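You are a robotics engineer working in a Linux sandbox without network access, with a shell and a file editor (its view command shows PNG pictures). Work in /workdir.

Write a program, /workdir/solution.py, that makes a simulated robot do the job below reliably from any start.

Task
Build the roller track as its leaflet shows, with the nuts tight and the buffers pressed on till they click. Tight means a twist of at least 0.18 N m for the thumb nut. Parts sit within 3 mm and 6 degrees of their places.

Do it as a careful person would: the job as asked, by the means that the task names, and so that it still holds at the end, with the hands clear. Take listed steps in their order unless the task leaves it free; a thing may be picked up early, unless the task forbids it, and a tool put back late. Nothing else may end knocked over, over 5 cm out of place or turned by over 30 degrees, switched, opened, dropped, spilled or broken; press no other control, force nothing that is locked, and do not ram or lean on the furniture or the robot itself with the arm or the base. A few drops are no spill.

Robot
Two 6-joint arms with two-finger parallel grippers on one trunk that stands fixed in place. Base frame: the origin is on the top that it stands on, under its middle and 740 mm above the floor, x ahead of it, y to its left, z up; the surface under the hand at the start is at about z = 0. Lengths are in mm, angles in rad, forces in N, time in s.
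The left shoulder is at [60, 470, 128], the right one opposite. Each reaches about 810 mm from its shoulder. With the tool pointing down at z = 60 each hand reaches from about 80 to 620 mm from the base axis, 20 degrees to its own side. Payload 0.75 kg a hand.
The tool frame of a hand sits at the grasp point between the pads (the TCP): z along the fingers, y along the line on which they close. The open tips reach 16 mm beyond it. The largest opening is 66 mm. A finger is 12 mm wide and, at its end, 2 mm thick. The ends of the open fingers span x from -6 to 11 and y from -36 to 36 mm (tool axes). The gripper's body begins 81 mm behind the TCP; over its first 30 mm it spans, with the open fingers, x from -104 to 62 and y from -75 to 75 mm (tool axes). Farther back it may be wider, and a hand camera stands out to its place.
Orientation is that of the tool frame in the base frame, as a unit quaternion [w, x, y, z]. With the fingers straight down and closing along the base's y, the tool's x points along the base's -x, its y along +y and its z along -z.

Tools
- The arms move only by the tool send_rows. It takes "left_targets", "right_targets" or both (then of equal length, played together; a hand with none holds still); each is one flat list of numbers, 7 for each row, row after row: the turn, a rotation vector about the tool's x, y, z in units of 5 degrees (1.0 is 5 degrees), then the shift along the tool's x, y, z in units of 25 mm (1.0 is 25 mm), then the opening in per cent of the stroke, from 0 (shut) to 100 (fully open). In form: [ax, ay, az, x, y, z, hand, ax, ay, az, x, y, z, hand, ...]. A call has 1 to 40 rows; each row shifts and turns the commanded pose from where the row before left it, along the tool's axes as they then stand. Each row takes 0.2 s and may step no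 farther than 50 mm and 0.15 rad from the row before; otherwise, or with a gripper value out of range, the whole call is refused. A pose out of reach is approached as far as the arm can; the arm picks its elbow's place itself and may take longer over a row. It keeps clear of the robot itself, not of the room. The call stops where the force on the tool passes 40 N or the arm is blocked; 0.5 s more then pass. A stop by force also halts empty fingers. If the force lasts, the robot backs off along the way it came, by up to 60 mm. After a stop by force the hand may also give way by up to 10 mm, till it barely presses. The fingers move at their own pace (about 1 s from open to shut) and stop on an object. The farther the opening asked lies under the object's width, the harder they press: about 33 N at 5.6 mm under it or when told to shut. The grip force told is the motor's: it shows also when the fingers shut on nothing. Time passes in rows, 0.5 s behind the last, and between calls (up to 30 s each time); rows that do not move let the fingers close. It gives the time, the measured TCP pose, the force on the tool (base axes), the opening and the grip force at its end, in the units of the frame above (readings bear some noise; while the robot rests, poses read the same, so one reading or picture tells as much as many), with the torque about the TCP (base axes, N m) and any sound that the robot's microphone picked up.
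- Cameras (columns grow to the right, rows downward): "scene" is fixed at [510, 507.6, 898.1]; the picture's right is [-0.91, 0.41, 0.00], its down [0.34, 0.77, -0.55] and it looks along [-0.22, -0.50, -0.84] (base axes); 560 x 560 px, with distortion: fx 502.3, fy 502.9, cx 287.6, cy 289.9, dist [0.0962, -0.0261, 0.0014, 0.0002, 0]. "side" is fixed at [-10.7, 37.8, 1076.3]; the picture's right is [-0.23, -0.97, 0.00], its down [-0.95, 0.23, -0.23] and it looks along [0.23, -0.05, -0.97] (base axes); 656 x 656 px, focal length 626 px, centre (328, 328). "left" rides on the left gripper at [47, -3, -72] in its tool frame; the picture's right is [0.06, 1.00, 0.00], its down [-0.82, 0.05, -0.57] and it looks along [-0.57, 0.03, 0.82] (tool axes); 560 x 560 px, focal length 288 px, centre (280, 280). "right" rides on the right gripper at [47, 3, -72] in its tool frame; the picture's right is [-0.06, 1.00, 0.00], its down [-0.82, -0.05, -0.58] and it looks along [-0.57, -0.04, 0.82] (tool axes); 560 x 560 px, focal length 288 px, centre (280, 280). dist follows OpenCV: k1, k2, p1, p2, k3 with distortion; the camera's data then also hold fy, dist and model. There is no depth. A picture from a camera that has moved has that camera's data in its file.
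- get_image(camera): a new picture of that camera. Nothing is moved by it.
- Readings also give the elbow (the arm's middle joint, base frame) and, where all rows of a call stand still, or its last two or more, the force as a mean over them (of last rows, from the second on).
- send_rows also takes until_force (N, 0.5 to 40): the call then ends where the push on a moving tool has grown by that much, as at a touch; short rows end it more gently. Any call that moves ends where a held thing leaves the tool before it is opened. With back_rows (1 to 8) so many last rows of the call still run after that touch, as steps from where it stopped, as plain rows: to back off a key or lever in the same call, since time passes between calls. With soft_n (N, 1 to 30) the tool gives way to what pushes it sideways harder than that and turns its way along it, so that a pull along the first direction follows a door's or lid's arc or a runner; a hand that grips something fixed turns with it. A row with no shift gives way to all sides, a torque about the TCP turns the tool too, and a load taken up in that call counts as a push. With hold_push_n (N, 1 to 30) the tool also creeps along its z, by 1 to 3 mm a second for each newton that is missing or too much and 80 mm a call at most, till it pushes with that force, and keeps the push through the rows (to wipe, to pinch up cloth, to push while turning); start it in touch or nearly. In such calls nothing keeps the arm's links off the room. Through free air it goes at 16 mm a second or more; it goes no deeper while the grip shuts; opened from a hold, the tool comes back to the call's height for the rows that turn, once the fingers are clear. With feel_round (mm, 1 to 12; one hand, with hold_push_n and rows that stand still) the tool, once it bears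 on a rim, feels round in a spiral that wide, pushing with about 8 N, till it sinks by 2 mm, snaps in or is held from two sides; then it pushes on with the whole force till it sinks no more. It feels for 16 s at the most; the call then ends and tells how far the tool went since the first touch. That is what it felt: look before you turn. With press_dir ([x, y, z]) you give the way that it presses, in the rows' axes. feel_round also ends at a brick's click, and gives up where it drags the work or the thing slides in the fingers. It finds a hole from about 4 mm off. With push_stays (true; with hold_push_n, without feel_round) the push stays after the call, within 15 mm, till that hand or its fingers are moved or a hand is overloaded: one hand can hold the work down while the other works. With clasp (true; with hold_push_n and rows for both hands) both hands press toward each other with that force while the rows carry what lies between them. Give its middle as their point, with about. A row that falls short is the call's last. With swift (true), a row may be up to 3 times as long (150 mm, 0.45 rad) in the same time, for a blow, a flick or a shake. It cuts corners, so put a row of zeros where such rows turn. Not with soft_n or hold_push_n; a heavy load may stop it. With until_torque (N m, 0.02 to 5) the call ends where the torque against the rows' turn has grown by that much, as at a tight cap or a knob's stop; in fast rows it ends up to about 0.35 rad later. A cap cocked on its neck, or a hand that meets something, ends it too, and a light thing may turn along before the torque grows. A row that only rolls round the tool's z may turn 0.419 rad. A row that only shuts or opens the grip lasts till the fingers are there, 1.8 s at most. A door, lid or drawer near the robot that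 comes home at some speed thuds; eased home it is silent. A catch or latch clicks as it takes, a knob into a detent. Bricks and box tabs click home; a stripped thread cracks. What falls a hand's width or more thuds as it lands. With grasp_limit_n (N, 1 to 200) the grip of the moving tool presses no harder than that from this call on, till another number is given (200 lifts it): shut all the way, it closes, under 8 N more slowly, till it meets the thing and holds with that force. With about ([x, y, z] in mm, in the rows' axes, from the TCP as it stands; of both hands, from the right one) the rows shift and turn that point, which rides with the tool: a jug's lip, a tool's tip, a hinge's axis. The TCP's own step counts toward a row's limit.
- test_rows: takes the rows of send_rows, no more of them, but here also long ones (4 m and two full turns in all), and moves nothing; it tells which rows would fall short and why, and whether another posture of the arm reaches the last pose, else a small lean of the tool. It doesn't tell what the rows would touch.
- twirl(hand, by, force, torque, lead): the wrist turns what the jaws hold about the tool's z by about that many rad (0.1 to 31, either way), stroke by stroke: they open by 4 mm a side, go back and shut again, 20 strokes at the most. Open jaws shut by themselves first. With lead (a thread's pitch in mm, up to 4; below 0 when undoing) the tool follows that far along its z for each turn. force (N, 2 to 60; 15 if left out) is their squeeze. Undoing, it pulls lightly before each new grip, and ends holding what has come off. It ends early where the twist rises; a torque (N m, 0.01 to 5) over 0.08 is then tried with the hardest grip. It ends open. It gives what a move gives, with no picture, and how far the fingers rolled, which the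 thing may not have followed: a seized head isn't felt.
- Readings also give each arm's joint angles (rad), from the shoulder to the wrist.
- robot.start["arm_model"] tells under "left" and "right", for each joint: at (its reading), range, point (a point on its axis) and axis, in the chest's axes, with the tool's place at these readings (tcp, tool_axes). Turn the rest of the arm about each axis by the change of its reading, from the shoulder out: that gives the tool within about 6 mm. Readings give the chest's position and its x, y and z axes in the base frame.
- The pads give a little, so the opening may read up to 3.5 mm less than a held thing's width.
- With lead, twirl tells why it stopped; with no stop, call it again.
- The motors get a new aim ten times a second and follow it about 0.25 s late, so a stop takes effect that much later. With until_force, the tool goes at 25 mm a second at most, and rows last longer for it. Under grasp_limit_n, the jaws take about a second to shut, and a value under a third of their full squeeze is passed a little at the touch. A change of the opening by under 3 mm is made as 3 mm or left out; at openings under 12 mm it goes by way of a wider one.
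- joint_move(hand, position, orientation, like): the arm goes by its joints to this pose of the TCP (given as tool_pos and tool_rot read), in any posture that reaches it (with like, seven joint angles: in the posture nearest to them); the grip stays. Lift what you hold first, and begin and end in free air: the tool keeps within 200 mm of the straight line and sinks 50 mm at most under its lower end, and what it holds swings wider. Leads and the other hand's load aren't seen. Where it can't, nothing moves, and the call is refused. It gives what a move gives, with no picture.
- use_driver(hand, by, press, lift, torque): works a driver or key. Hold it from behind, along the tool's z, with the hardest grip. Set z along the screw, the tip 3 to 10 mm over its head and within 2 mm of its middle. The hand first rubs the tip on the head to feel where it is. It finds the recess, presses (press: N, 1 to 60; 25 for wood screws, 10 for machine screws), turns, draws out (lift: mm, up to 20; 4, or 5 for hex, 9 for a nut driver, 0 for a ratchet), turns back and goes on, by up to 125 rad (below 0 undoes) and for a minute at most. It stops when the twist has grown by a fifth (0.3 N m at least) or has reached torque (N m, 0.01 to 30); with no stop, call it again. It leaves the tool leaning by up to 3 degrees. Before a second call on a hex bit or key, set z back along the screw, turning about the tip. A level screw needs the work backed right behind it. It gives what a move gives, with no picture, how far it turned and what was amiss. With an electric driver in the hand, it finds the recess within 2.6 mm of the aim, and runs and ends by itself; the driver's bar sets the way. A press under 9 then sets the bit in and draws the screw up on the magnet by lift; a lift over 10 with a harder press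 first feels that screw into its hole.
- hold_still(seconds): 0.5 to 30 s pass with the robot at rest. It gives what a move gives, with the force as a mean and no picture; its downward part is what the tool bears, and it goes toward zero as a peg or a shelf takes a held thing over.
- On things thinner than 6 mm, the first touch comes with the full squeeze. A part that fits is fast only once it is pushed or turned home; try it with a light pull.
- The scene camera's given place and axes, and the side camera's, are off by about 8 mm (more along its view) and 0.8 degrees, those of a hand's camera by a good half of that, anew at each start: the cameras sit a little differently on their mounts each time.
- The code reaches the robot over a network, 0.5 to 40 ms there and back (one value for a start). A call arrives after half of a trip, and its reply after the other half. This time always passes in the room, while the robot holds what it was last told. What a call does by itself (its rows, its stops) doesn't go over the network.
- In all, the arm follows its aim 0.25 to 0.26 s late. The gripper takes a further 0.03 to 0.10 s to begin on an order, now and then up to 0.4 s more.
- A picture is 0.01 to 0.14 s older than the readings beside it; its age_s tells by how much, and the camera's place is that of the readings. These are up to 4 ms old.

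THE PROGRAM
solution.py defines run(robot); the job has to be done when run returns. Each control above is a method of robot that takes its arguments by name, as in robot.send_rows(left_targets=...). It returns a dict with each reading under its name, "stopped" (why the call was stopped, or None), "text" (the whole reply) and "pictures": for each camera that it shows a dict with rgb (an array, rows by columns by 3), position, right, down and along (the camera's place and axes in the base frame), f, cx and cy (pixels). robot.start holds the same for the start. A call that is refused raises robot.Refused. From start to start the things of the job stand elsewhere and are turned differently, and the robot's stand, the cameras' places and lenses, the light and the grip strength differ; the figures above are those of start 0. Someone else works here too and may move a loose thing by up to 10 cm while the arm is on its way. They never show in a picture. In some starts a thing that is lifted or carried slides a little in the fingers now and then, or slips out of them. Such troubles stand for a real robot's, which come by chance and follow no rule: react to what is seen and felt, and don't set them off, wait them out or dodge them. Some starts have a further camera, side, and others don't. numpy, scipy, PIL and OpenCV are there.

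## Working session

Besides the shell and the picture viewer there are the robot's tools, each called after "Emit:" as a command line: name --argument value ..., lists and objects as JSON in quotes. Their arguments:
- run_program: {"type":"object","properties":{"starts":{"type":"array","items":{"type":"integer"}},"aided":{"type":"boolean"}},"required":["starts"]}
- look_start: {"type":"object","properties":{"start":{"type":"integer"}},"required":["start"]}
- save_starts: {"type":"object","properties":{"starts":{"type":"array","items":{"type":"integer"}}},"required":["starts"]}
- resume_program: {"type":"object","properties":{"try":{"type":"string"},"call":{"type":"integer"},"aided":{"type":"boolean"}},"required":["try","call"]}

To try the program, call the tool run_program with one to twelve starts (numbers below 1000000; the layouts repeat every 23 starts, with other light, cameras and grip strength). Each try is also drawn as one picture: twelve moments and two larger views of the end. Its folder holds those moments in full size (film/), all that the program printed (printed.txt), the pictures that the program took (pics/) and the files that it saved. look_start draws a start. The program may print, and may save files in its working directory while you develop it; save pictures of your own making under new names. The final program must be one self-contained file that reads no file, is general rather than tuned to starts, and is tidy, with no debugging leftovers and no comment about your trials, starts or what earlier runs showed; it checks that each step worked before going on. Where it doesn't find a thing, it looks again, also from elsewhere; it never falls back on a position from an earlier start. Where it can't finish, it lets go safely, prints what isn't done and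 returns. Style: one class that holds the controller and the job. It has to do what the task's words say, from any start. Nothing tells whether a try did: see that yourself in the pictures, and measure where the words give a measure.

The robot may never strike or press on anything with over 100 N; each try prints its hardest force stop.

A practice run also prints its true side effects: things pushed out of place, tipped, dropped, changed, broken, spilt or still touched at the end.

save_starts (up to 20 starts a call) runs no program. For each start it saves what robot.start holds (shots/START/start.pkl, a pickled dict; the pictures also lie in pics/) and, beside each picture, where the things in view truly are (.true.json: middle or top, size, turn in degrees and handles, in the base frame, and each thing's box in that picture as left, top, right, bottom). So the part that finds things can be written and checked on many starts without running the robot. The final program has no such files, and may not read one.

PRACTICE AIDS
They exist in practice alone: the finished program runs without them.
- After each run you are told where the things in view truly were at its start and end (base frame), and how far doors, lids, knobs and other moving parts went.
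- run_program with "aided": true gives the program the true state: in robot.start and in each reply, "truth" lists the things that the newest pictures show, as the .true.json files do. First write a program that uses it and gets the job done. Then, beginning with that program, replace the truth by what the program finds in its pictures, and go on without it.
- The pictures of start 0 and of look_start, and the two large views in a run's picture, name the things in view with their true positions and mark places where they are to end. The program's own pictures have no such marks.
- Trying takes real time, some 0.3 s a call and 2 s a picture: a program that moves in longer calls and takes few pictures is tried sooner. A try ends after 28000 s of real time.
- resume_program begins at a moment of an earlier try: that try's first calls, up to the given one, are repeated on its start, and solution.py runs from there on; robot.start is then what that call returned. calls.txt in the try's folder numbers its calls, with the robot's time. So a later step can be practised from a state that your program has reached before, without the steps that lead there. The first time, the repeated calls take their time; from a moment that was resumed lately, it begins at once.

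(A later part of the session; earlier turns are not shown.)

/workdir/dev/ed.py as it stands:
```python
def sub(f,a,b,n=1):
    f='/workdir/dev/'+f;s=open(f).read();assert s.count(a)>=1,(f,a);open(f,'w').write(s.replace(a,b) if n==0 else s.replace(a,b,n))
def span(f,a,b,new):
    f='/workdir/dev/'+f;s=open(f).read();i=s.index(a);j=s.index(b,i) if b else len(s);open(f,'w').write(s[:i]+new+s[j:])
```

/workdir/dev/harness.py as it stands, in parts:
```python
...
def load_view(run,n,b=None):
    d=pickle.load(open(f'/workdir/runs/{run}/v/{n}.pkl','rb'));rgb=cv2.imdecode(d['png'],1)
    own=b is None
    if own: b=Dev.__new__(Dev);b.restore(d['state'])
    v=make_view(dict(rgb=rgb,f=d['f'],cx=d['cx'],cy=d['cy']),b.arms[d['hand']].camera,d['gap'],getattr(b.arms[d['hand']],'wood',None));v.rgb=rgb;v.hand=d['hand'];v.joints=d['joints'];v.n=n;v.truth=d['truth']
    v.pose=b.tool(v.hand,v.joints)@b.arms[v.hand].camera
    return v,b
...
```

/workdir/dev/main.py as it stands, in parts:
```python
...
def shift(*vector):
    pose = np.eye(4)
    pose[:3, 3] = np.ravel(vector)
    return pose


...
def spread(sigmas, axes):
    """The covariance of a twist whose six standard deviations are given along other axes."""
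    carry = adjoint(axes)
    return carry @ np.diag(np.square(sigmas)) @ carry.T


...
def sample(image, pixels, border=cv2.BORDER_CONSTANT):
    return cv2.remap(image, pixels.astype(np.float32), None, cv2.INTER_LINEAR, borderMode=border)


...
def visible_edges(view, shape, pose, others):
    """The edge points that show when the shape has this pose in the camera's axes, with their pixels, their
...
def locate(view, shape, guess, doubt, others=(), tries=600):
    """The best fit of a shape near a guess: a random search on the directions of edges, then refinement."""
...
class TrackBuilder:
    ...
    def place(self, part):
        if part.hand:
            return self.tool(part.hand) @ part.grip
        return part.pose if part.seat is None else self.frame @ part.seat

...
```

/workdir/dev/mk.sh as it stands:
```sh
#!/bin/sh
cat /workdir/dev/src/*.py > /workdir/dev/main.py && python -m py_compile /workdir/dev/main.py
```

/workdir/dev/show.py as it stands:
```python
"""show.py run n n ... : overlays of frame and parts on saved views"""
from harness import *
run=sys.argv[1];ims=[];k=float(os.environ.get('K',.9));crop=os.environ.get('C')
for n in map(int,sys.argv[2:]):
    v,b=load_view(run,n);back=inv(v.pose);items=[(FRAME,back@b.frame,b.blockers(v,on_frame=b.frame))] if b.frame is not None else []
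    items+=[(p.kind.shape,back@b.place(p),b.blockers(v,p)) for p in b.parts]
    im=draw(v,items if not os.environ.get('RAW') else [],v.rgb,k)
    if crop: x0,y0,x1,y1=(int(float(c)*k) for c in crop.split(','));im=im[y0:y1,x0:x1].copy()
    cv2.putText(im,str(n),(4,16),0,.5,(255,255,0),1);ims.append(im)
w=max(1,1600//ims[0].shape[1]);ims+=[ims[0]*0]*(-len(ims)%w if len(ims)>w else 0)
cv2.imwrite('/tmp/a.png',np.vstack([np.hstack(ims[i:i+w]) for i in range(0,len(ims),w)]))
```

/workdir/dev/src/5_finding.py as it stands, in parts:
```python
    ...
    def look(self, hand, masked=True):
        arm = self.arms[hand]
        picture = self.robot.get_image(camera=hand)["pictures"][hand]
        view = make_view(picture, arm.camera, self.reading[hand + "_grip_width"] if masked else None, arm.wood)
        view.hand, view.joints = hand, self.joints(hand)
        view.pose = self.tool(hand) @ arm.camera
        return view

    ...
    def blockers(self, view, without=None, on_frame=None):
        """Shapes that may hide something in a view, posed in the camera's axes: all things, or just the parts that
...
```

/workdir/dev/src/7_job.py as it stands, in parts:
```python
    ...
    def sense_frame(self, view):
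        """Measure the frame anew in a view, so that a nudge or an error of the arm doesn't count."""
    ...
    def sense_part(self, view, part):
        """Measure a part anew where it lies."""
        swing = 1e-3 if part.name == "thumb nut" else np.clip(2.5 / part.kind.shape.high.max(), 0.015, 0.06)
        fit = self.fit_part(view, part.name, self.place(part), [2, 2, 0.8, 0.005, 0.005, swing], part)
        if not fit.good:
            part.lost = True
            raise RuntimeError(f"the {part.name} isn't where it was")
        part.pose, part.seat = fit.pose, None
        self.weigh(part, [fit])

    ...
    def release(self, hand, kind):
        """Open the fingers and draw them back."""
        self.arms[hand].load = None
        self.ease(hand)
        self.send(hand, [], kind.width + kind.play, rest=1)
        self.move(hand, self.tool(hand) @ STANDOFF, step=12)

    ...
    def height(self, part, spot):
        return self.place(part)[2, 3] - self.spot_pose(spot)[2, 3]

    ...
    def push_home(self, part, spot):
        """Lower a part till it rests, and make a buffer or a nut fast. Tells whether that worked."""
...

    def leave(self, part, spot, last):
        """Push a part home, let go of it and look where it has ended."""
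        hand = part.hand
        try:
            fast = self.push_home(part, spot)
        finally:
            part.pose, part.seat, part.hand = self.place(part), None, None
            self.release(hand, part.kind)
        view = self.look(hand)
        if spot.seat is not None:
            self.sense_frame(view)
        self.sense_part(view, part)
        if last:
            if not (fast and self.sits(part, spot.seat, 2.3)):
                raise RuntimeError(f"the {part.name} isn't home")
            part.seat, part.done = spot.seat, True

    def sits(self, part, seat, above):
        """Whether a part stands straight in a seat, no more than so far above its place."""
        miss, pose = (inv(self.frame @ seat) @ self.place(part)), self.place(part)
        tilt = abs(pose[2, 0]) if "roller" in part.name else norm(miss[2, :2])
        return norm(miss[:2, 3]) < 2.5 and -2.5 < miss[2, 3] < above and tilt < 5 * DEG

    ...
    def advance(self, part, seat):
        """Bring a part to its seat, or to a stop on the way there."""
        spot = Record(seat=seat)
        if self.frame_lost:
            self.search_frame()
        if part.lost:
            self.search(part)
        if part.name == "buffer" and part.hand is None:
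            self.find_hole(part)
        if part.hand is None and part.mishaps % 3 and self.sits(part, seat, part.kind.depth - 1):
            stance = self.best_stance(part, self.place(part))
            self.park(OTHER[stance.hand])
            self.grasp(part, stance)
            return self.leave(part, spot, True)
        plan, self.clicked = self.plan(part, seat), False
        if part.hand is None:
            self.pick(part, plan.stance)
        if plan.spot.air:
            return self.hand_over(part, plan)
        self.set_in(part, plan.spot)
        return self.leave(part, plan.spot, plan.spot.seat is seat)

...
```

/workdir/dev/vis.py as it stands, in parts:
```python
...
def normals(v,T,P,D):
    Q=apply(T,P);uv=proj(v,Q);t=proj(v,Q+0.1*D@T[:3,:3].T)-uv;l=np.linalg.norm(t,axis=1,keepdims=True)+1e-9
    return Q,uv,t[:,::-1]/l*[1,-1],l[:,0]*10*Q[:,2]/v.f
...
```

Emit:
resume_program --try "015_start7" --call 336 --aided true

```text
start 7: the program ran to its end; ended at 734 s after 176 calls; force stops 0; side effects: none; picture: runs/016_start7/film.png
truly, at the start (base frame, mm): track frame middle [293.0, -76.0, 38.0], turned -88.0 degrees; steel roller middle [176.0, 272.0, 22.0], turned -8.0 degrees; steel roller middle [263.0, 260.0, 22.0], turned -8.0 degrees; brake roller middle [133.0, 278.0, 22.0], turned -8.0 degrees; steel roller middle [351.0, 247.0, 22.0], turned -8.0 degrees; steel roller middle [220.0, 266.0, 22.0], turned -8.0 degrees; brake roller middle [307.0, 253.0, 22.0], turned -8.0 degrees; guide rail middle [428.0, -42.0, 9.0], turned -92.0 degrees; guide rail middle [476.0, -38.0, 9.0], turned 91.0 degrees; stop plate middle [438.0, -334.0, 45.0], turned -94.0 degrees; route flag middle [430.0, -441.0, 66.0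], turned -94.0 degrees; rubber buffer middle [100.0, -220.0, 11.0], turned -119.0 degrees; thumb nut middle [145.0, -73.0, 9.0], turned -151.0 degrees; thumb nut middle [300.0, -493.0, 9.0], turned 54.0 degrees; rubber buffer middle [242.0, -328.0, 11.0], turned 152.0 degrees; thumb nut middle [340.0, -343.0, 9.0], turned 0.0 degrees
truly, at the end (base frame, mm): track frame middle [253.0, -23.0, 38.0], turned -98.0 degrees; steel roller middle [274.0, 119.0, 43.0], turned 82.0 degrees; steel roller middle [254.0, -18.0, 43.0], turned -98.0 degrees; brake roller middle [261.0, 27.0, 43.0], turned -98.0 degrees; steel roller middle [248.0, -64.0, 43.0], turned -98.0 degrees; steel roller middle [266.0, 73.0, 43.0], turned -98.0 degrees; brake roller middle [241.0, -109.0, 43.0], turned 82.0 degrees; guide rail middle [428.0, -42.0, 9.0], turned -92.0 degrees; guide rail middle [476.0, -38.0, 9.0], turned 91.0 degrees; stop plate middle [438.0, -334.0, 45.0], turned -94.0 degrees; route flag middle [430.0, -441.0, 66.0], turned -94.0 degrees; rubber buffer middle [266.0, -158.0, 52.0], turned -85.0 degrees; thumb nut middle [142.0, -73.0, 9.0], turned -152.0 degrees; thumb nut middle [300.0, -493.0, 9.0], turned 54.0 degrees; rubber buffer middle [203.0, -149.0, 52.0], turned -70.0 degrees; thumb nut middle [340.0, -343.0, 9.0], turned 0.0 degrees
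trying again: the buffer isn't home
trying again: the buffer isn't home
trying again: the buffer isn't home
trying again: the right arm was stopped: stopped in row 13 (right hand): the held thing left the tool; the commanded pose is now the measured one
trying again: the buffer lies differently than planned for
trying again: the right arm was stopped: stopped in row 11 (right hand): the held thing left the tool; the commanded pose is now the measured one
trying again: the buffer lies differently than planned for
trying again: the frame isn't where it was
trying again: the right arm was stopped: stopped in row 9 (right hand): the held thing left the tool; the commanded pose is now the measured one
failed
```

```bash
cd /workdir && cut -c1-200 runs/016_start7/log.txt | head -90
```

```text
== checkpoint 336 t=438.9 real=0 cpu=0 buffer
  plan buffer at [ 100. -220.   10.] right cost 5.1 tilt 45 direct
    [338] part 0.97/58 True d [0.  0.5 1.3 0.1 0.1 0.3]
    [339] settle 1x miss [ 0.  -0.9 -0.7] rot [ 0.1  0.1 -0.1] F [1.8, 0.4, 2.3]
    [340] part 0.98/57 True d [ 0.2 -0.7  0.3  0.   0.   0.1]
    [342] settle 2x miss [-0.1  0.6 -0.3] rot [-0.2 -0.  -0. ] F [0.8, -1.2, 1.8]
    [347] grip 0.96/27 d [-0.2 -0.  -0.1 -0.  -0.1 -0. ] w 19.0 in frame [131.2  33.6  90.3]
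    [347] frame 0.86/209 d [ 0.3  0.2  0.1  0.1  0.  -0. ]
    [349] settle 2x miss [ 1.1 -0.1  1.7] rot [-0.4 -0.5  0.2] F [0.2, -0.3, 1.5]
    [350] grip 0.92/28 d [ 0.4  0.  -0.5 -0.  -0.3 -0. ] w 20.9 in frame [131.8  31.   74.8]
    [350] frame 0.87/188 d [-0.1 -0.1  0.1  0.   0.   0. ]
    [358] settle 8x miss [-1.2 -0.8  1.9] rot [ 0.4 -0.2  0.2] F [-0.1, -2.2, 2.2]
    [360] grip 0.93/32 d [ 0.5 -0.  -0.7  0.  -1.3  0. ] w 20.9 in frame [130.9  33.1  69.4]
    [360] frame 0.88/177 d [ 0.1  0.3  0.  -0.   0.  -0.1]
    [362] grip 0.83/38 d [ 1.2 -0.  -1.2  0.1 -3.   0.1] w 20.9 in frame [131.7  32.2  59.5]
    [362] frame 0.89/157 d [-0.  -0.3 -0.1 -0.1 -0.   0. ]
  [364] send_rows {}   ['heard: snap']
    [364] press True F [-6.9, -11.1, 19.4] h 3.2
    [364] home True F [-6.9, -11.1, 19.4] h 3.2
    [368] frame 0.84/274 d [-0.2 -0.1 -0.2  0.1 -0.1  0.1]
    [368] part 0.87/58 True d [-0.1 -0.6  0.1 -0.1  0.   0. ]
    [368] SITS buffer False [1.5 0.  3.3]
  !! mishap [368] RuntimeError: the buffer isn't home ['mount:1519', 'advance:1509', 'leave:1468']
    [369] SITS buffer True [1.5 0.  3.3]
    [372] part 0.70/58 True d [-0.3  0.7  0.5 -0.1  0.1  0.1]
    [374] settle 2x miss [-0.9 -0.6  1. ] rot [-0.4 -0.3  0.3] F [0.3, 1.0, 1.0]
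    [375] part 0.72/58 True d [-0.7 -0.7 -0.5 -0.  -0.1 -0.1]
    [381] settle 6x miss [-0.2  0.   0.5] rot [-0.2  0.6  0.1] F [2.9, 2.8, 0.8]
    [382] press True F [4.0, 2.4, 0.2] h 3.3
    [382] home True F [4.0, 2.4, 0.2] h 3.3
    [386] frame 0.86/178 d [-0.1  0.2  0.3  0.1  0.  -0.1]
    [386] part 0.71/58 True d [-0.   0.4  0.4 -0.2  0.  -0.2]
    [386] SITS buffer False [ 0.5 -0.7  3.4]
  !! mishap [386] RuntimeError: the buffer isn't home ['mount:1519', 'advance:1502', 'leave:1468']
    [387] SITS buffer True [ 0.5 -0.7  3.4]
    [389] part 0.74/58 True d [-0.   0.1  0.1 -0.1  0.1 -0.1]
    [390] settle 1x miss [ 0.7  0.3 -0.7] rot [ 0.2  0.4 -0. ] F [1.3, 1.7, 2.7]
    [391] part 0.77/58 True d [-0.2 -0.1 -0.7  0.  -0.   0. ]
    [393] settle 2x miss [ 0.3 -0.1  2.7] rot [-0.3 -0.4 -0. ] F [1.1, 1.5, 0.5]
    [394] press True F [4.3, 2.5, -0.4] h 2.8
    [394] home True F [4.3, 2.5, -0.4] h 2.8
    [398] frame 0.84/130 d [ 0.3  0.  -0.1 -0.  -0.  -0. ]
    [398] part 0.76/58 True d [ 0.2  0.   0.3 -0.   0.1 -0.1]
    [398] SITS buffer False [ 0.3 -0.6  3.2]
  !! mishap [398] RuntimeError: the buffer isn't home ['mount:1519', 'advance:1502', 'leave:1468']
== checkpoint 399 t=529.3 real=93 cpu=21 buffer
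  plan buffer at [ 329. -207.   55.] right cost 0.5 tilt 0 direct
    [402] part 0.75/58 True d [ 0.2 -0.2  0.1 -0.   0.1 -0.1]
    [406] settle 4x miss [ 0.7 -0.7  2.3] rot [-0.1 -0.2 -0.3] F [0.7, -0.2, 1.8]
    [407] part 0.75/58 True d [-0.1 -0.1 -0.7  0.1  0.   0.1]
    [409] settle 2x miss [-0.6  0.2 -0.3] rot [-0.   0.4 -0.1] F [1.4, 0.7, 1.3]
  [413] send_rows {} STOPPED stopped in row 13 (right hand): the held thing left the tool; the commanded pose is now the measured one []
  !! mishap [413] RuntimeError: the right arm was stopped: stopped in row 13 (right hand): the held thing left the tool; the commanded pose is now the measured one ['mount:1519', 'advance:1508', 'set_
    [417] part 0.75/38 True d [-10.8  -4.1 -13.1   3.9  -4.   -0. ]
    [417] SITS buffer False [  6.6 -13.7  18.3]
== checkpoint 417 t=555.2 real=120 cpu=26 buffer
  plan buffer at [ 316. -213.   70.] right cost 0.5 tilt 0 direct
    [419] part 0.68/58 True d [-0.6 -0.4 -4.2  0.6  0.6  6.9]
  !! mishap [419] RuntimeError: the buffer lies differently than planned for ['mount:1519', 'advance:1505', 'pick:1356', 'grasp:1336']
    [419] SITS buffer False [  7.  -14.3  14.1]
== checkpoint 419 t=560.0 real=126 cpu=29 buffer
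  plan buffer at [ 315. -214.   66.] right cost 0.5 tilt 0 direct
    [421] part 0.71/58 True d [ 0.9  1.4 -5.4 -1.2  0.4 -1.9]
    [423] settle 2x miss [0.2 0.1 0.3] rot [-0.1 -0.1 -0.4] F [1.1, 0.7, 2.3]
    [424] part 0.71/58 True d [-0.7  0.  -1.7  0.1 -0.3 -0.9]
    [428] settle 4x miss [-0.7  0.1  1.6] rot [0.3 0.5 0. ] F [0.5, 0.5, 2.5]
  [432] send_rows {} STOPPED stopped in row 11 (right hand): the held thing left the tool; the commanded pose is now the measured one []
  !! mishap [432] RuntimeError: the right arm was stopped: stopped in row 11 (right hand): the held thing left the tool; the commanded pose is now the measured one ['mount:1519', 'advance:1508', 'set_
    [435] part 0.59/16 False d [  0.9 -10.4  -0.3   0.   -0.1 -12. ]
    [435] part 0.78/38 True d [ -8.5  -3.  -16.8   3.3  -3.   -0.1]
== checkpoint 435 t=581.0 real=149 cpu=34 buffer
  plan buffer at [ 303. -217.   66.] right cost 0.5 tilt 0 direct
    [437] part 0.73/58 True d [ 0.6  1.1 -6.8 -1.2  0.2 -2.9]
    [438] settle 1x miss [-1.   0.4  0.4] rot [0.2 0.3 0.1] F [0.8, 0.2, 1.7]
    [439] part 0.77/58 True d [ 0.1  0.7 -4.  -0.5  0.3 -0.7]
  !! mishap [439] RuntimeError: the buffer lies differently than planned for ['mount:1519', 'advance:1505', 'pick:1356', 'grasp:1336']
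    [440] SITS buffer False [  8.2 -25.3   3.6]
== checkpoint 440 t=590.0 real=158 cpu=37 buffer
  plan buffer at [ 304. -216.   55.] right cost 0.5 tilt 0 direct
    [443] part 0.78/58 True d [ 0.2 -0.2  0.4 -0.   0.1  0. ]
    [445] settle 2x miss [-0.7  0.6  0.1] rot [-0.2  0.1 -0.2] F [0.4, -0.6, 2.0]
    [446] part 0.72/58 True d [-0.2  0.  -0.4 -0.1 -0.1 -0.2]
    [447] settle 1x miss [-0.1 -0.3  0.5] rot [-0.1 -0.1 -0.1] F [0.2, 0.2, 1.5]
    [452] grip 0.80/39 d [ 1.1 -0.   3.9  2.9 -0.9 -0. ] w 20.9 in frame [133.5  30.2  77.5]
  !! mishap [452] RuntimeError: the frame isn't where it was ['mount:1519', 'advance:1508', 'set_in:1413', 'sense_held:1393', 'sense_frame:1296']
  [453] send_rows {} STOPPED stopped in row 9 (right hand): the held thing left the tool; the commanded pose is now the measured one ['heard: thud']
  !! mishap [453] RuntimeError: the right arm was stopped: stopped in row 9 (right hand): the held thing left the tool; the commanded pose is now the measured one ['mount:1519', 'advance:1493', 'searc
    [457] part 0.56/8 False d [-1.6  0.1 -0.   0.   0.   2.3]
    [457] part 0.38/58 False d [ 6.4 -2.5  1.8  0.5 -1.1  0.2]
    [459] part 0.71/11 False d [ 1.2 -1.  -0.1  0.   0.   1.8]
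```

```bash
cd /workdir/dev && export OMP_NUM_THREADS=1 && python3 - <<'E'
from ed import *
j='src/7_job.py'
span(j,"    def leave(self","    def sits(",'''    def leave(self, part, spot, last):
        """Push a part home, let go of it and look where it has ended. A buffer that has clicked is home."""
        hand = part.hand
        try:
            fast = self.push_home(part, spot)
        finally:
            sink = self.height(part, spot) if part.name == "thumb nut" or self.height(part, spot) < 4 else 0
            part.pose, part.seat, part.hand = shift(Z * -sink) @ self.place(part), None, None
            if last and self.clicked and part.name == "buffer":
                part.seat, part.done = spot.seat, True
            self.release(hand, part.kind)
        view = self.look(hand)
        if spot.seat is not None:
            self.sense_frame(view)
        if not part.done:
            self.sense_part(view, part)
            if last and not (fast and self.sits(part, spot.seat, 2)):
                raise RuntimeError(f"the {part.name} isn't home")
        if last:
            part.seat, part.done = spot.seat, True

''')
sub(j,"if part.hand is None and part.mishaps % 3 and self.sits(part, seat, part.kind.depth - 1):","if part.hand is None and (part.kind.loose or part.mishaps % 3) and self.sits(part, seat, part.kind.depth - 1):")
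sub(j,"[2, 2, 0.8, 0.005, 0.005, swing], part)","[2, 2, 1, 0.005, 0.005, swing], part)")
E
sh mk.sh
```

```text
(no output)
```

Emit:
resume_program --try "015_start7" --call 336 --aided true

```text
start 7: the program ran to its end; ended at 1668 s after 537 calls; force stops 0; side effects: none; picture: runs/017_start7/film.png
truly, at the start (base frame, mm): track frame middle [293.0, -76.0, 38.0], turned -88.0 degrees; steel roller middle [176.0, 272.0, 22.0], turned -8.0 degrees; steel roller middle [263.0, 260.0, 22.0], turned -8.0 degrees; brake roller middle [133.0, 278.0, 22.0], turned -8.0 degrees; steel roller middle [351.0, 247.0, 22.0], turned -8.0 degrees; steel roller middle [220.0, 266.0, 22.0], turned -8.0 degrees; brake roller middle [307.0, 253.0, 22.0], turned -8.0 degrees; guide rail middle [428.0, -42.0, 9.0], turned -92.0 degrees; guide rail middle [476.0, -38.0, 9.0], turned 91.0 degrees; stop plate middle [438.0, -334.0, 45.0], turned -94.0 degrees; route flag middle [430.0, -441.0, 66.0], turned -94.0 degrees; rubber buffer middle [100.0, -220.0, 11.0], turned -119.0 degrees; thumb nut middle [145.0, -73.0, 9.0], turned -151.0 degrees; thumb nut middle [300.0, -493.0, 9.0], turned 54.0 degrees; rubber buffer middle [242.0, -328.0, 11.0], turned 152.0 degrees; thumb nut middle [340.0, -343.0, 9.0], turned 0.0 degrees
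truly, at the end (base frame, mm): track frame middle [293.0, -76.0, 38.0], turned -88.0 degrees; steel roller middle [288.0, 67.0, 43.0], turned 92.0 degrees; steel roller middle [292.0, -70.0, 43.0], turned -88.0 degrees; brake roller middle [291.0, -25.0, 43.0], turned -88.0 degrees; steel roller middle [294.0, -116.0, 44.0], turned -88.0 degrees; steel roller middle [288.0, 21.0, 43.0], turned -88.0 degrees; brake roller middle [296.0, -162.0, 43.0], turned 92.0 degrees; guide rail middle [214.0, -51.0, 59.0], turned 92.0 degrees; guide rail middle [369.0, -45.0, 59.0], turned 92.0 degrees; stop plate middle [299.0, -230.0, 55.0], turned 2.0 degrees; route flag middle [376.0, -201.0, 110.0], turned -87.0 degrees; rubber buffer middle [330.0, -206.0, 52.0], turned -86.0 degrees; thumb nut middle [217.0, -142.0, 78.0], turned -145.0 degrees; thumb nut middle [210.0, 41.0, 77.0], turned 161.0 degrees; rubber buffer middle [266.0, -209.0, 52.0], turned -60.0 degrees; thumb nut middle [373.0, -136.0, 81.0], turned -166.0 degrees
trying again: the rail isn't home
trying again: the rail isn't home
trying again: the rail isn't home
trying again: the rail isn't home
trying again: the rail isn't home
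trying again: the rail isn't home
trying again: the thumb nut isn't home
trying again: the thumb nut isn't home
trying again: the thumb nut isn't home
trying again: the thumb nut isn't home
trying again: the thumb nut isn't home
trying again: the thumb nut isn't home
```

```bash
cd /workdir && cut -c1-420 runs/017_start7/log.txt | grep -v "frame 0\.[789]" | sed -n '12,75p'
```

```text
    [353] grip 0.94/31 d [ 0.9 -0.1 -1.   0.1 -2.3  0.1] w 20.9 in frame [131.   33.3  68. ]
    [355] grip 0.81/39 d [ 1.  -0.  -1.5  0.1 -2.8  0.1] w 20.9 in frame [131.6  32.4  60.4]
  [358] send_rows {}   ['heard: snap']
    [358] press True F [-6.1, -11.4, 22.1] h 0.5
    [358] home True F [-6.1, -11.4, 22.1] h 0.5
== checkpoint 362 t=487.2 real=58 cpu=15 stop plate
  plan stop plate at [ 437. -335.   45.] right cost 0.4 tilt 0 direct
    [365] part 0.85/43 True d [ 0.2  0.  -0.  -0.  -0.   0.1]
    [366] settle 1x miss [-0.8  0.1 -1.7] rot [0.3 0.1 0.1] F [0.7, 0.1, 1.1]
    [367] part 0.86/50 True d [-0.3  0.  -0.2  0.   0.   0. ]
    [369] settle 2x miss [-0.2  0.4  0.6] rot [-0.5  0.1 -0. ] F [1.9, 0.1, 1.5]
    [374] grip 0.90/34 d [ 0.2 -0.1  2.2 -0.4 -0.6  0.2] w 5.3 in frame [153.1   0.4 108.5]
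    [377] settle 3x miss [ 0.5 -0.4  1.1] rot [-0.1 -0.2 -0. ] F [0.2, 0.1, 1.0]
    [378] grip 0.92/38 d [ 0.   0.1  0.2 -0.1  0.  -0. ] w 5.3 in frame [154.1  -0.4  95.7]
    [386] settle 8x miss [-1.3 -1.  -0.4] rot [0.8 0.6 0. ] F [2.8, 4.1, -0.4]
    [388] grip 0.92/41 d [-0.   0.1 -0.2 -0.1  0.3  0. ] w 5.3 in frame [153.4   0.5  87.1]
    [390] grip 0.92/54 d [-0.   0.   0.  -0.3  0.2  0. ] w 5.3 in frame [154.    0.2  81.1]
    [391] home True F [0.0, 0.2, 0.5] h -1.1
    [395] part 0.94/66 True d [ 0.  -0.  -0.2  0.  -0.  -0. ]
    [395] SITS stop plate True [ 0.4  0.2 -0.2]
== checkpoint 395 t=521.5 real=93 cpu=18 rail
  plan rail at [428. -43.   9.] right cost 1.3 tilt 0 direct
    [398] part 0.97/65 True d [0.1 0.9 0.4 0.1 0.  0. ]
    [402] settle 4x miss [-0.8  0.5 -1.2] rot [-0.6 -0.   0. ] F [-5.5, -5.8, -1.5]
    [403] part 0.97/62 True d [ 0.1 -0.1  0.1  0.   0.  -0. ]
    [405] settle 2x miss [ 0.  -0.8  0.6] rot [ 0.3 -0.1  0.1] F [1.9, 2.0, 1.3]
    [410] grip 0.91/56 d [-0.1 -0.1 -2.7 -0.   0.3 -0.1] w 21.3 in frame [-29.8 -75.3  91.3]
    [412] settle 2x miss [-0.8  0.4  0.5] rot [0.  0.3 0.2] F [1.4, 5.4, -0.3]
    [413] grip 0.91/56 d [ 0.1  0.  -0.2 -0.   0.1  0. ] w 21.3 in frame [-27.9 -77.2  92.7]
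    [415] settle 2x miss [ 0.2  0.2 -0.1] rot [0.1 0.5 0. ] F [1.6, 4.3, -2.3]
    [417] grip 0.92/56 d [ 0.2 -0.  -0.  -0.  -0.  -0. ] w 21.3 in frame [-28.9 -77.9  84.6]
    [419] grip 0.92/56 d [ 0.2 -0.  -0.1 -0.   0.   0. ] w 21.3 in frame [-28.7 -78.1  78.4]
    [422] home True F [-3.8, -5.7, 21.0] h 8.3
    [426] part 0.93/58 True d [ 0.4 -2.6  1.1 -4.  -0.2 -0.1]
    [426] SITS rail False [2.2 0.7 9.4]
  !! mishap [426] RuntimeError: the rail isn't home ['mount:1523', 'advance:1513', 'leave:1471']
    [427] SITS rail True [2.2 0.7 9.4]
    [430] part 0.92/60 True d [-0.   0.2  0.3 -0.2 -0.   0. ]
    [432] settle 2x miss [ 0.4 -0.7  0.5] rot [-0.1 -0.1  0.1] F [0.3, 0.7, 1.6]
    [433] part 0.92/56 True d [ 0.   0.1 -0.2 -0.2 -0.  -0. ]
    [436] settle 3x miss [-0.5  0.5  1.2] rot [ 0.2 -0.  -0.2] F [0.0, -1.0, 0.8]
    [440] home True F [-0.8, -9.5, 31.5] h 8.3
    [444] part 0.82/63 True d [ 0.1 -0.8  1.8 -1.7  0.2  0.3]
    [444] SITS rail False [ 2.5  1.4 10. ]
  !! mishap [444] RuntimeError: the rail isn't home ['mount:1523', 'advance:1506', 'leave:1471']
    [444] SITS rail False [ 2.5  1.4 10. ]
== checkpoint 444 t=578.9 real=146 cpu=24 rail
  plan rail at [215. -52.  69.] left cost 1.1 tilt 10 direct
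    [449] part 0.95/63 True d [-0.   4.   0.2 -1.9 -0.2 -0.1]
    [452] settle 3x miss [0.9 0.3 0.4] rot [ 0.  -0.5 -0.1] F [-0.5, 3.0, -1.1]
    [453] part 0.94/62 True d [ 0.2 -0.2 -0.9 -0.2 -0.   0.1]
    [455] settle 2x miss [ 0.7  0.  -0.1] rot [0.1 0.1 0.2] F [-0.3, -0.1, 1.9]
    [460] grip 0.94/56 d [-0.2  0.   0.4  0.  -0.1  0.1] w 21.3 in frame [-29.4 -77.8 104.3]
    [461] settle 1x miss [-0.6  0.6 -0. ] rot [ 0.3 -0.7 -0.3] F [-1.4, 4.7, -1.9]
    [462] grip 0.95/56 d [-0.1 -0.   0.  -0.   0.   0. ] w 21.3 in frame [-27.6 -77.4  93. ]
    [470] settle 8x miss [ 0.4 -0.9 -0.4] rot [ 0.1 -1.4 -0.1] F [-1.2, 4.3, -1.8]
    [472] grip 0.93/56 d [-0.1  0.  -0.1 -0.  -0.2 -0.1] w 21.3 in frame [-27.5 -77.6  81.3]
    [474] grip 0.94/56 d [ 0.1  0.  -0.1 -0.   0.   0. ] w 21.3 in frame [-29.3 -78.   76.4]
    [477] home True F [-3.5, 13.5, 17.8] h 8.2
    [481] part 0.96/56 True d [ 0.7  2.3 -6.4  0.6 -0.1  0. ]
    [481] SITS rail True [-0.5  1.   1.3]
== checkpoint 481 t=620.8 real=186 cpu=29 rail
  plan rail at [476. -38.   9.] right cost 1.9 tilt 10 direct
    [485] part 0.95/64 True d [ 0.1  0.7  0.5  0.1  0.  -0. ]
```

```bash
cd /workdir && cut -c1-520 runs/017_start7/log.txt | grep -v "frame 0\.[789]" | awk '/checkpoint.*thumb nut/{f=1} f' | grep -v settle | head -70
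```

```text
== checkpoint 630 t=784.0 real=342 cpu=44 thumb nut
  plan thumb nut at [144. -72.   9.] right cost 0.9 tilt 0 direct
    [633] part 0.82/57 True d [ 0.3  0.  -0.4  0.  -0.   0. ]
    [636] part 0.81/57 True d [-0.1  0.3  0.3  0.1 -0.   0. ]
    [641] grip 0.87/40 d [-1.8 -0.1  0.6 -0.  -0.6  0. ] w 23.9 in frame [ 58.3 -79.7  97.4]
    [644] grip 0.89/40 d [ 0.  -0.   0.1  0.  -0.3  0. ] w 23.9 in frame [ 64.3 -77.9  93.5]
    [650] grip 0.89/40 d [ 0.4  0.  -0.1 -0.  -1.  -0. ] w 23.9 in frame [ 63.1 -78.   83.2]
  [652] twirl {'hand': 'right', 'by': 31, 'force': 15, 'torque': 0.26, 'lead': 1.5}   ['fingers rolled: 15.708', 'strokes: 6']
    [652] home True F [0.6, 1.4, 0.6] h 9.4
    [655] part 0.88/58 True d [-0.1  0.9  3.3  0.6 -0.8  0. ]
    [655] SITS thumb nut False [0.5 0.2 3.8]
  !! mishap [655] RuntimeError: the thumb nut isn't home ['mount:1523', 'advance:1513', 'leave:1471']
    [655] SITS thumb nut True [0.5 0.2 3.8]
    [658] part 0.81/58 True d [ 0.2  0.9  0.6  0.  -0.1  0. ]
    [660] part 0.77/58 True d [-0.1 -0.2  0.6  0.1 -0.   0. ]
  [664] twirl {'hand': 'right', 'by': 31, 'force': 15, 'torque': 0.26, 'lead': 1.5}   ['fingers rolled: 15.359', 'strokes: 6']
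    [664] home True F [-0.1, 0.6, 0.3] h 4.8
    [667] part 0.84/57 True d [ 0.4 -2.1  0.4  0.1 -0.   0. ]
    [667] SITS thumb nut True [0.9 0.3 0.1]
    [667] SITS thumb nut False [204.4 -40.7 -67.5]
== checkpoint 667 t=967.5 real=512 cpu=51 thumb nut
  plan thumb nut at [ 339. -343.    9.] right cost 0.9 tilt 0 direct
    [670] part 0.76/57 True d [ 0.6 -0.1 -0.6 -0.  -0.1 -0. ]
    [672] part 0.77/57 True d [-0.4  0.3  0.4 -0.  -0.1 -0. ]
    [677] grip 0.85/40 d [-0.8 -0.1 -0.  -0.  -1.   0. ] w 23.9 in frame [ 63.8  73.7 103.1]
    [680] grip 0.82/40 d [-0.1 -0.   0.4 -0.  -0.7  0. ] w 23.9 in frame [62.9 79.  92.4]
    [688] grip 0.91/40 d [ 0.5  0.  -0.1  0.  -1.  -0. ] w 24.3 in frame [62.6 78.4 83.1]
  [690] twirl {'hand': 'right', 'by': 31, 'force': 15, 'torque': 0.26, 'lead': 1.5}   ['fingers rolled: 10.664', 'strokes: 8']
    [690] home True F [-2.5, -3.1, -1.0] h 9.5
    [693] part 0.78/57 True d [ 0.5 -0.1  3.9  1.9 -0.  -0. ]
    [693] SITS thumb nut False [ 1.9 -0.1  3.5]
  !! mishap [693] RuntimeError: the thumb nut isn't home ['mount:1523', 'advance:1513', 'leave:1471']
    [693] SITS thumb nut True [ 1.9 -0.1  3.5]
    [696] part 0.76/58 True d [-0.6 -0.3  0.   0.   0.1 -0. ]
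    [698] part 0.77/58 True d [ 0.6 -0.1  0.1  0.1  0.  -0. ]
  [709] twirl {'hand': 'right', 'by': 31, 'force': 15, 'torque': 0.26, 'lead': 1.5}   ['fingers rolled: 5.829', 'strokes: 7']
    [709] home True F [-2.8, -2.3, -0.9] h 8.0
    [712] part 0.77/57 True d [-0.1 -1.5  1.2  0.1 -0.  -0. ]
    [712] SITS thumb nut True [ 2.4 -0.5  1.1]
    [712] SITS thumb nut False [538.1  70.  -69. ]
== checkpoint 712 t=1135.9 real=700 cpu=57 thumb nut
  plan thumb nut at [ 298. -493.    9.] right cost 1.2 tilt 0 direct
    [715] part 0.78/57 True d [ 0.7  0.  -0.  -0.  -0.  -0. ]
    [717] part 0.81/57 True d [-0.  -0.1 -0.3  0.  -0.1 -0. ]
    [723] grip 0.80/41 d [-0.8 -0.  -0.4  0.  -0.8  0. ] w 25.5 in frame [-118.   -76.5   93.4]
    [728] grip 0.81/41 d [-0.1 -0.   0.2  0.  -0.2  0. ] w 25.5 in frame [-121.5  -78.5   92.4]
    [738] grip 0.87/39 d [ 1.6 -0.1 -0.5 -0.  -2.1  0. ] w 23.9 in frame [-120.4  -77.4   83. ]
  [740] twirl {'hand': 'right', 'by': 31, 'force': 15, 'torque': 0.26, 'lead': 1.5} STOPPED the arm has no room for the strokes ['fingers rolled: 3.683', 'strokes: 5', 'stopped: the arm has no room for the strokes']
    [740] home True F [1.2, 0.9, 3.3] h 8.4
    [743] part 0.81/58 True d [ 0.7 -0.4  4.9  1.4 -1.4  0. ]
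    [743] SITS thumb nut False [1.6 0.6 5.3]
  !! mishap [743] RuntimeError: the thumb nut isn't home ['mount:1523', 'advance:1513', 'leave:1471']
    [743] SITS thumb nut True [1.6 0.6 5.3]
    [747] part 0.80/57 True d [ 0.2  0.4 -0.1  0.1 -0.   0. ]
    [750] part 0.80/58 True d [ 0.3 -0.4 -0.   0.1  0.   0. ]
  [754] twirl {'hand': 'left', 'by': 31, 'force': 15, 'torque': 0.26, 'lead': 1.5}   ['fingers rolled: 18.151', 'strokes: 7']
    [754] home True F [-1.4, 3.0, -0.6] h 1.4
    [757] frame 0.65/65 d [-0.2  0.8 -0.2  0.1  0.1  0.8]
    [757] part 0.78/57 True d [-1.2  0.3  2.4  1.1  1.1 -0. ]
    [757] SITS thumb nut False [-0.9  1.2  2.6]
  !! mishap [757] RuntimeError: the thumb nut isn't home ['mount:1523', 'advance:1506', 'leave:1471']
    [757] SITS thumb nut True [-0.9  1.2  2.6]
    [760] part 0.88/58 True d [ 0.5 -0.4 -0.2  0.1 -0.   0. ]
    [762] part 0.85/58 True d [-0.1 -0.2 -0.3  0.1 -0.   0. ]
  [765] twirl {'hand': 'left', 'by': 31, 'force': 15, 'torque': 0.26, 'lead': 1.5}   ['fingers rolled: 14.835', 'strokes: 6']
    [765] home True F [-1.0, 0.3, -2.0] h 4.5
    [768] part 0.81/57 True d [-0.9 -0.  -0.2  0.1  0.1 -0. ]
    [768] SITS thumb nut True [-0.4  1.6 -0.7]
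    [768] SITS thumb nut False [551.1 -24.4 -67.6]
== checkpoint 768 t=1364.5 real=942 cpu=64 thumb nut
```

```bash
cd /workdir && cut -c1-200 runs/017_start7/log.txt | grep -v "frame 0\.[789]" | awk '/checkpoint 481/{f=1} /checkpoint 630/{f=0} f' | grep -v -e " part " | head -70; cd dev;  export OMP_NUM_THREADS=1; K=.95 python3 show.py 017_start7 419 426 444 449 474 481
```

```text
== checkpoint 481 t=620.8 real=186 cpu=29 rail
  plan rail at [476. -38.   9.] right cost 1.9 tilt 10 direct
    [487] settle 2x miss [ 0.7 -0.3  2.8] rot [-0.3  0.2  0.2] F [-4.9, -5.6, -0.1]
    [491] settle 3x miss [0.3 0.6 3.1] rot [ 0.   0.5 -0.1] F [3.6, 3.2, 10.1]
    [496] grip 0.93/55 d [ 0.3 -0.  -0.   0.   0.  -0. ] w 21.3 in frame [-28.1  77.6  88.4]
    [497] settle 1x miss [ 0.4  0.3 -2.1] rot [ 0.1 -0.1 -0.3] F [5.1, 6.3, -0.8]
    [498] grip 0.92/55 d [ 0.1 -0.   0.1  0.  -0.   0. ] w 21.3 in frame [-28.2  77.5  95. ]
    [506] settle 8x miss [ 0.1 -0.3  0.5] rot [ 0.5 -1.4 -0.2] F [2.8, 4.3, -1.9]
    [508] grip 0.94/55 d [ 0.2 -0.  -0.1  0.  -0.   0. ] w 21.3 in frame [-28.6  77.5  85.2]
    [510] grip 0.94/55 d [ 0.1 -0.  -0.1  0.   0.  -0. ] w 21.3 in frame [-28.9  78.2  84.2]
    [512] grip 0.92/55 d [-0.2  0.   0.1  0.  -0.   0. ] w 21.3 in frame [-28.9  78.7  97.6]
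    [513] settle 1x miss [-0.8 -0.  -1.9] rot [-0.4  0.1 -0. ] F [-2.4, -3.4, -0.4]
    [514] grip 0.92/55 d [-0.1 -0.   0.   0.  -0.   0. ] w 21.3 in frame [-28.5  78.9  94.8]
    [519] settle 5x miss [0.1 0.5 2.6] rot [-0.3 -0.3 -0. ] F [0.9, 1.7, 0.4]
    [521] grip 0.95/55 d [ 0.3 -0.  -0.1  0.   0.   0. ] w 21.3 in frame [-29.8  78.8  78.7]
    [524] home True F [0.8, 1.6, 12.2] h 1.1
    [528] SITS rail False [-2.9  0.   3.7]
  !! mishap [528] RuntimeError: the rail isn't home ['mount:1523', 'advance:1513', 'leave:1471']
    [529] SITS rail False [-2.9  0.   3.7]
== checkpoint 529 t=669.8 real=232 cpu=34 rail
  plan rail at [369. -42.  63.] right cost 1.1 tilt 0 direct
    [534] settle 2x miss [0.3 0.2 1.1] rot [ 0.  -0.1  0.1] F [0.0, -0.1, 1.3]
    [543] settle 8x miss [-1.  -0.6 -1.5] rot [ 0.4 -0.3 -0. ] F [-3.1, -4.7, -1.2]
    [548] grip 0.89/57 d [-0.8  0.   2.1 -0.  -0.2  0. ] w 21.3 in frame [-28.7  77.5  93.3]
    [549] settle 1x miss [ 0.8  0.6 -0.5] rot [ 0.4 -0.2 -0.2] F [-2.4, -4.4, -2.1]
    [550] grip 0.90/58 d [-0.7 -0.   0.4 -0.  -0.   0. ] w 21.3 in frame [-28.6  77.3  93.2]
    [558] settle 8x miss [-0.4  0.1 -0.9] rot [-0.6  0.3  0. ] F [5.4, 7.2, 0.2]
    [560] grip 0.93/58 d [-0.5  0.  -0.1 -0.  -0.   0.1] w 21.3 in frame [-28.1  77.9  79.4]
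    [563] home True F [-5.3, -11.7, 32.0] h 14.1
    [567] SITS rail False [ 1.8  0.5 16.2]
  !! mishap [567] RuntimeError: the rail isn't home ['mount:1523', 'advance:1513', 'leave:1471']
    [567] SITS rail True [ 1.8  0.5 16.2]
    [573] settle 3x miss [ 0.6 -0.4 -2.2] rot [-0.  -0.   0.3] F [-3.4, -6.1, -1.7]
    [576] settle 2x miss [ 0.5 -0.1  1.1] rot [ 0.1 -0.1 -0.2] F [0.8, 1.6, 1.7]
    [580] home True F [-4.4, -9.0, 22.0] h 14.2
    [584] SITS rail False [ 2.   0.2 14.6]
  !! mishap [584] RuntimeError: the rail isn't home ['mount:1523', 'advance:1506', 'leave:1471']
== checkpoint 584 t=726.6 real=288 cpu=39 rail
  plan rail at [370. -46.  73.] left cost 1.7 tilt 20 direct
    [588] settle 1x miss [0.7 0.1 1. ] rot [-0.2  0.1 -0.1] F [0.4, 0.1, 2.4]
    [591] settle 2x miss [0.5 0.3 3.1] rot [ 0.3 -0.2  0.2] F [0.8, -2.2, 1.4]
    [596] grip 0.92/44 d [-0.6 -0.   0.2 -0.1 -0.2  0.2] w 21.3 in frame [-28.9  76.1  93.6]
    [598] settle 2x miss [-0.1 -0.5  3.4] rot [ 0.4 -0.1  0.1] F [3.3, -4.4, -1.3]
    [599] grip 0.93/44 d [ 0.1  0.  -0.  -0.  -0.   0. ] w 21.3 in frame [-28.9  78.1  89.6]
    [602] settle 3x miss [-0.1  0.2 -0.3] rot [ 0.7 -0.5  0.1] F [3.3, -5.9, -0.2]
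    [604] grip 0.96/44 d [ 0.1  0.  -0.2 -0.   0.1  0. ] w 21.3 in frame [-29.4  77.5  75.7]
    [607] home True F [-9.0, 15.7, 19.6] h 13.5
    [611] SITS rail False [ 1.7  0.8 15.5]
  !! mishap [611] RuntimeError: the rail isn't home ['mount:1523', 'advance:1513', 'leave:1471']
    [612] SITS rail True [ 1.7  0.8 15.5]
    [617] settle 1x miss [ 0.8 -0.5 -0.2] rot [-0.1 -0.1  0. ] F [0.9, 1.5, 2.1]
    [622] settle 4x miss [-0.4 -0.   1.2] rot [-0.2 -0.1  0.1] F [-0.2, 0.3, 1.9]
    [626] home True F [1.4, 3.3, 17.9] h 1.0
    [630] SITS rail True [ 0.2 -0.4  1.4]
    [630] SITS thumb nut False [-72.  -70.  -68.6]
```

View /tmp/a.png

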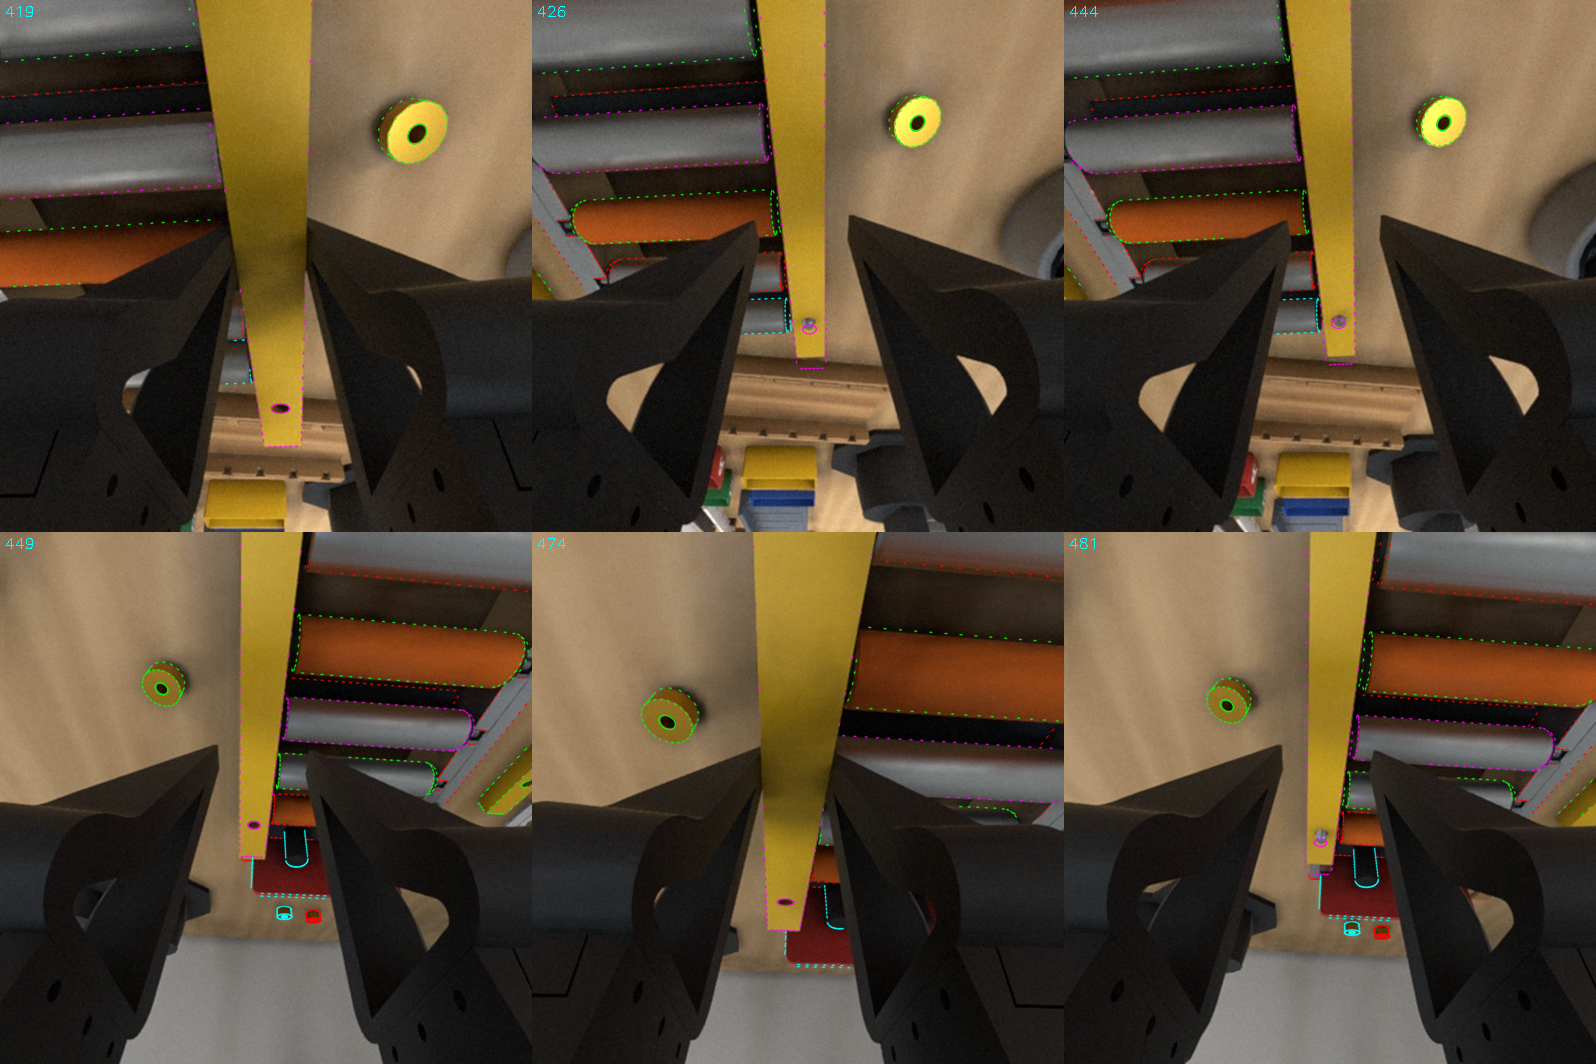

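```bash
cd /workdir/dev && export OMP_NUM_THREADS=1 && cat > t19.py <<'E'
from harness import *
# edge profiles across the rail's sides and the buffer's outline
def prof(run,n,name,sel):
    v,b=load_view(run,n);p=[p for p in b.parts if p.name==name and sel(b,p)][0];P=inv(v.pose)@b.place(p)
    f=locate(v,p.kind.shape,P,spread([1,1,1,.01,.01,.01],np.eye(4)),b.blockers(v,p));e=visible_edges(v,p.kind.shape,f.pose,b.blockers(v,p))
    return v,e
v,e=prof('017_start7',419,'rail',lambda b,p:p.hand)
st=np.arange(-4,4.1,.5)
for sgn in(1,-1):
    k=(np.sign(e.points[:,1])==sgn)&(abs(e.points[:,1])>10.9)&(e.points[:,2]>8)
    nn=e.normals[k]*np.sign(e.normals[k,:1]);pr=sample(v.rgb.astype(np.float32),e.pixels[k][:,None]+st[:,None]*nn[:,None])[...,1]
    print(sgn,k.sum());print(pr[::3].round().astype(int))
E
python3 t19.py
```

```text
1 19
[[110 111 113 114 113 112 111 107 100  93  86  82  80  79  79  78  77]
 [ 93  91  90  90  91  90  88  85  81  76  71  68  65  64  62  64  65]
 [ 73  74  74  73  73  75  78  81  84  86  88  88  89  87  86  86  86]
 [117 118 119 119 119 118 117 114 110 106 103 102 102 102 102 105 107]
 [124 127 130 130 130 127 124 118 111 105 100  97  94  94  94  94  93]
 [132 132 132 132 131 131 126 120 105  87  73  60  56  54  54  54  55]
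 [132 134 136 137 136 134 131 126 121 116 112 109 107 106 105 106 106]]
-1 19
[[ 60  59  56  53  51  50  51  54  63  74  82  90  93  96  98 100  99]
 [ 74  73  69  63  52  43  41  42  54  66  75  83  82  82  81  81  81]
 [ 51  51  53  54  51  48  52  55  58  61  63  64  64  64  64  64  64]
 [ 43  38  34  29  24  27  32  50  68  84 100 107 112 111 109 109 109]
 [ 70  70  70  70  71  72  74  78  89  98 103 106 106 107 109 110 114]
 [ 76  73  72  69  68  69  72  79  86  97 105 109 111 110 111 113 115]
 [105 105 107 106 106 107 109 113 119 123 127 128 129 130 132 132 131]]
```

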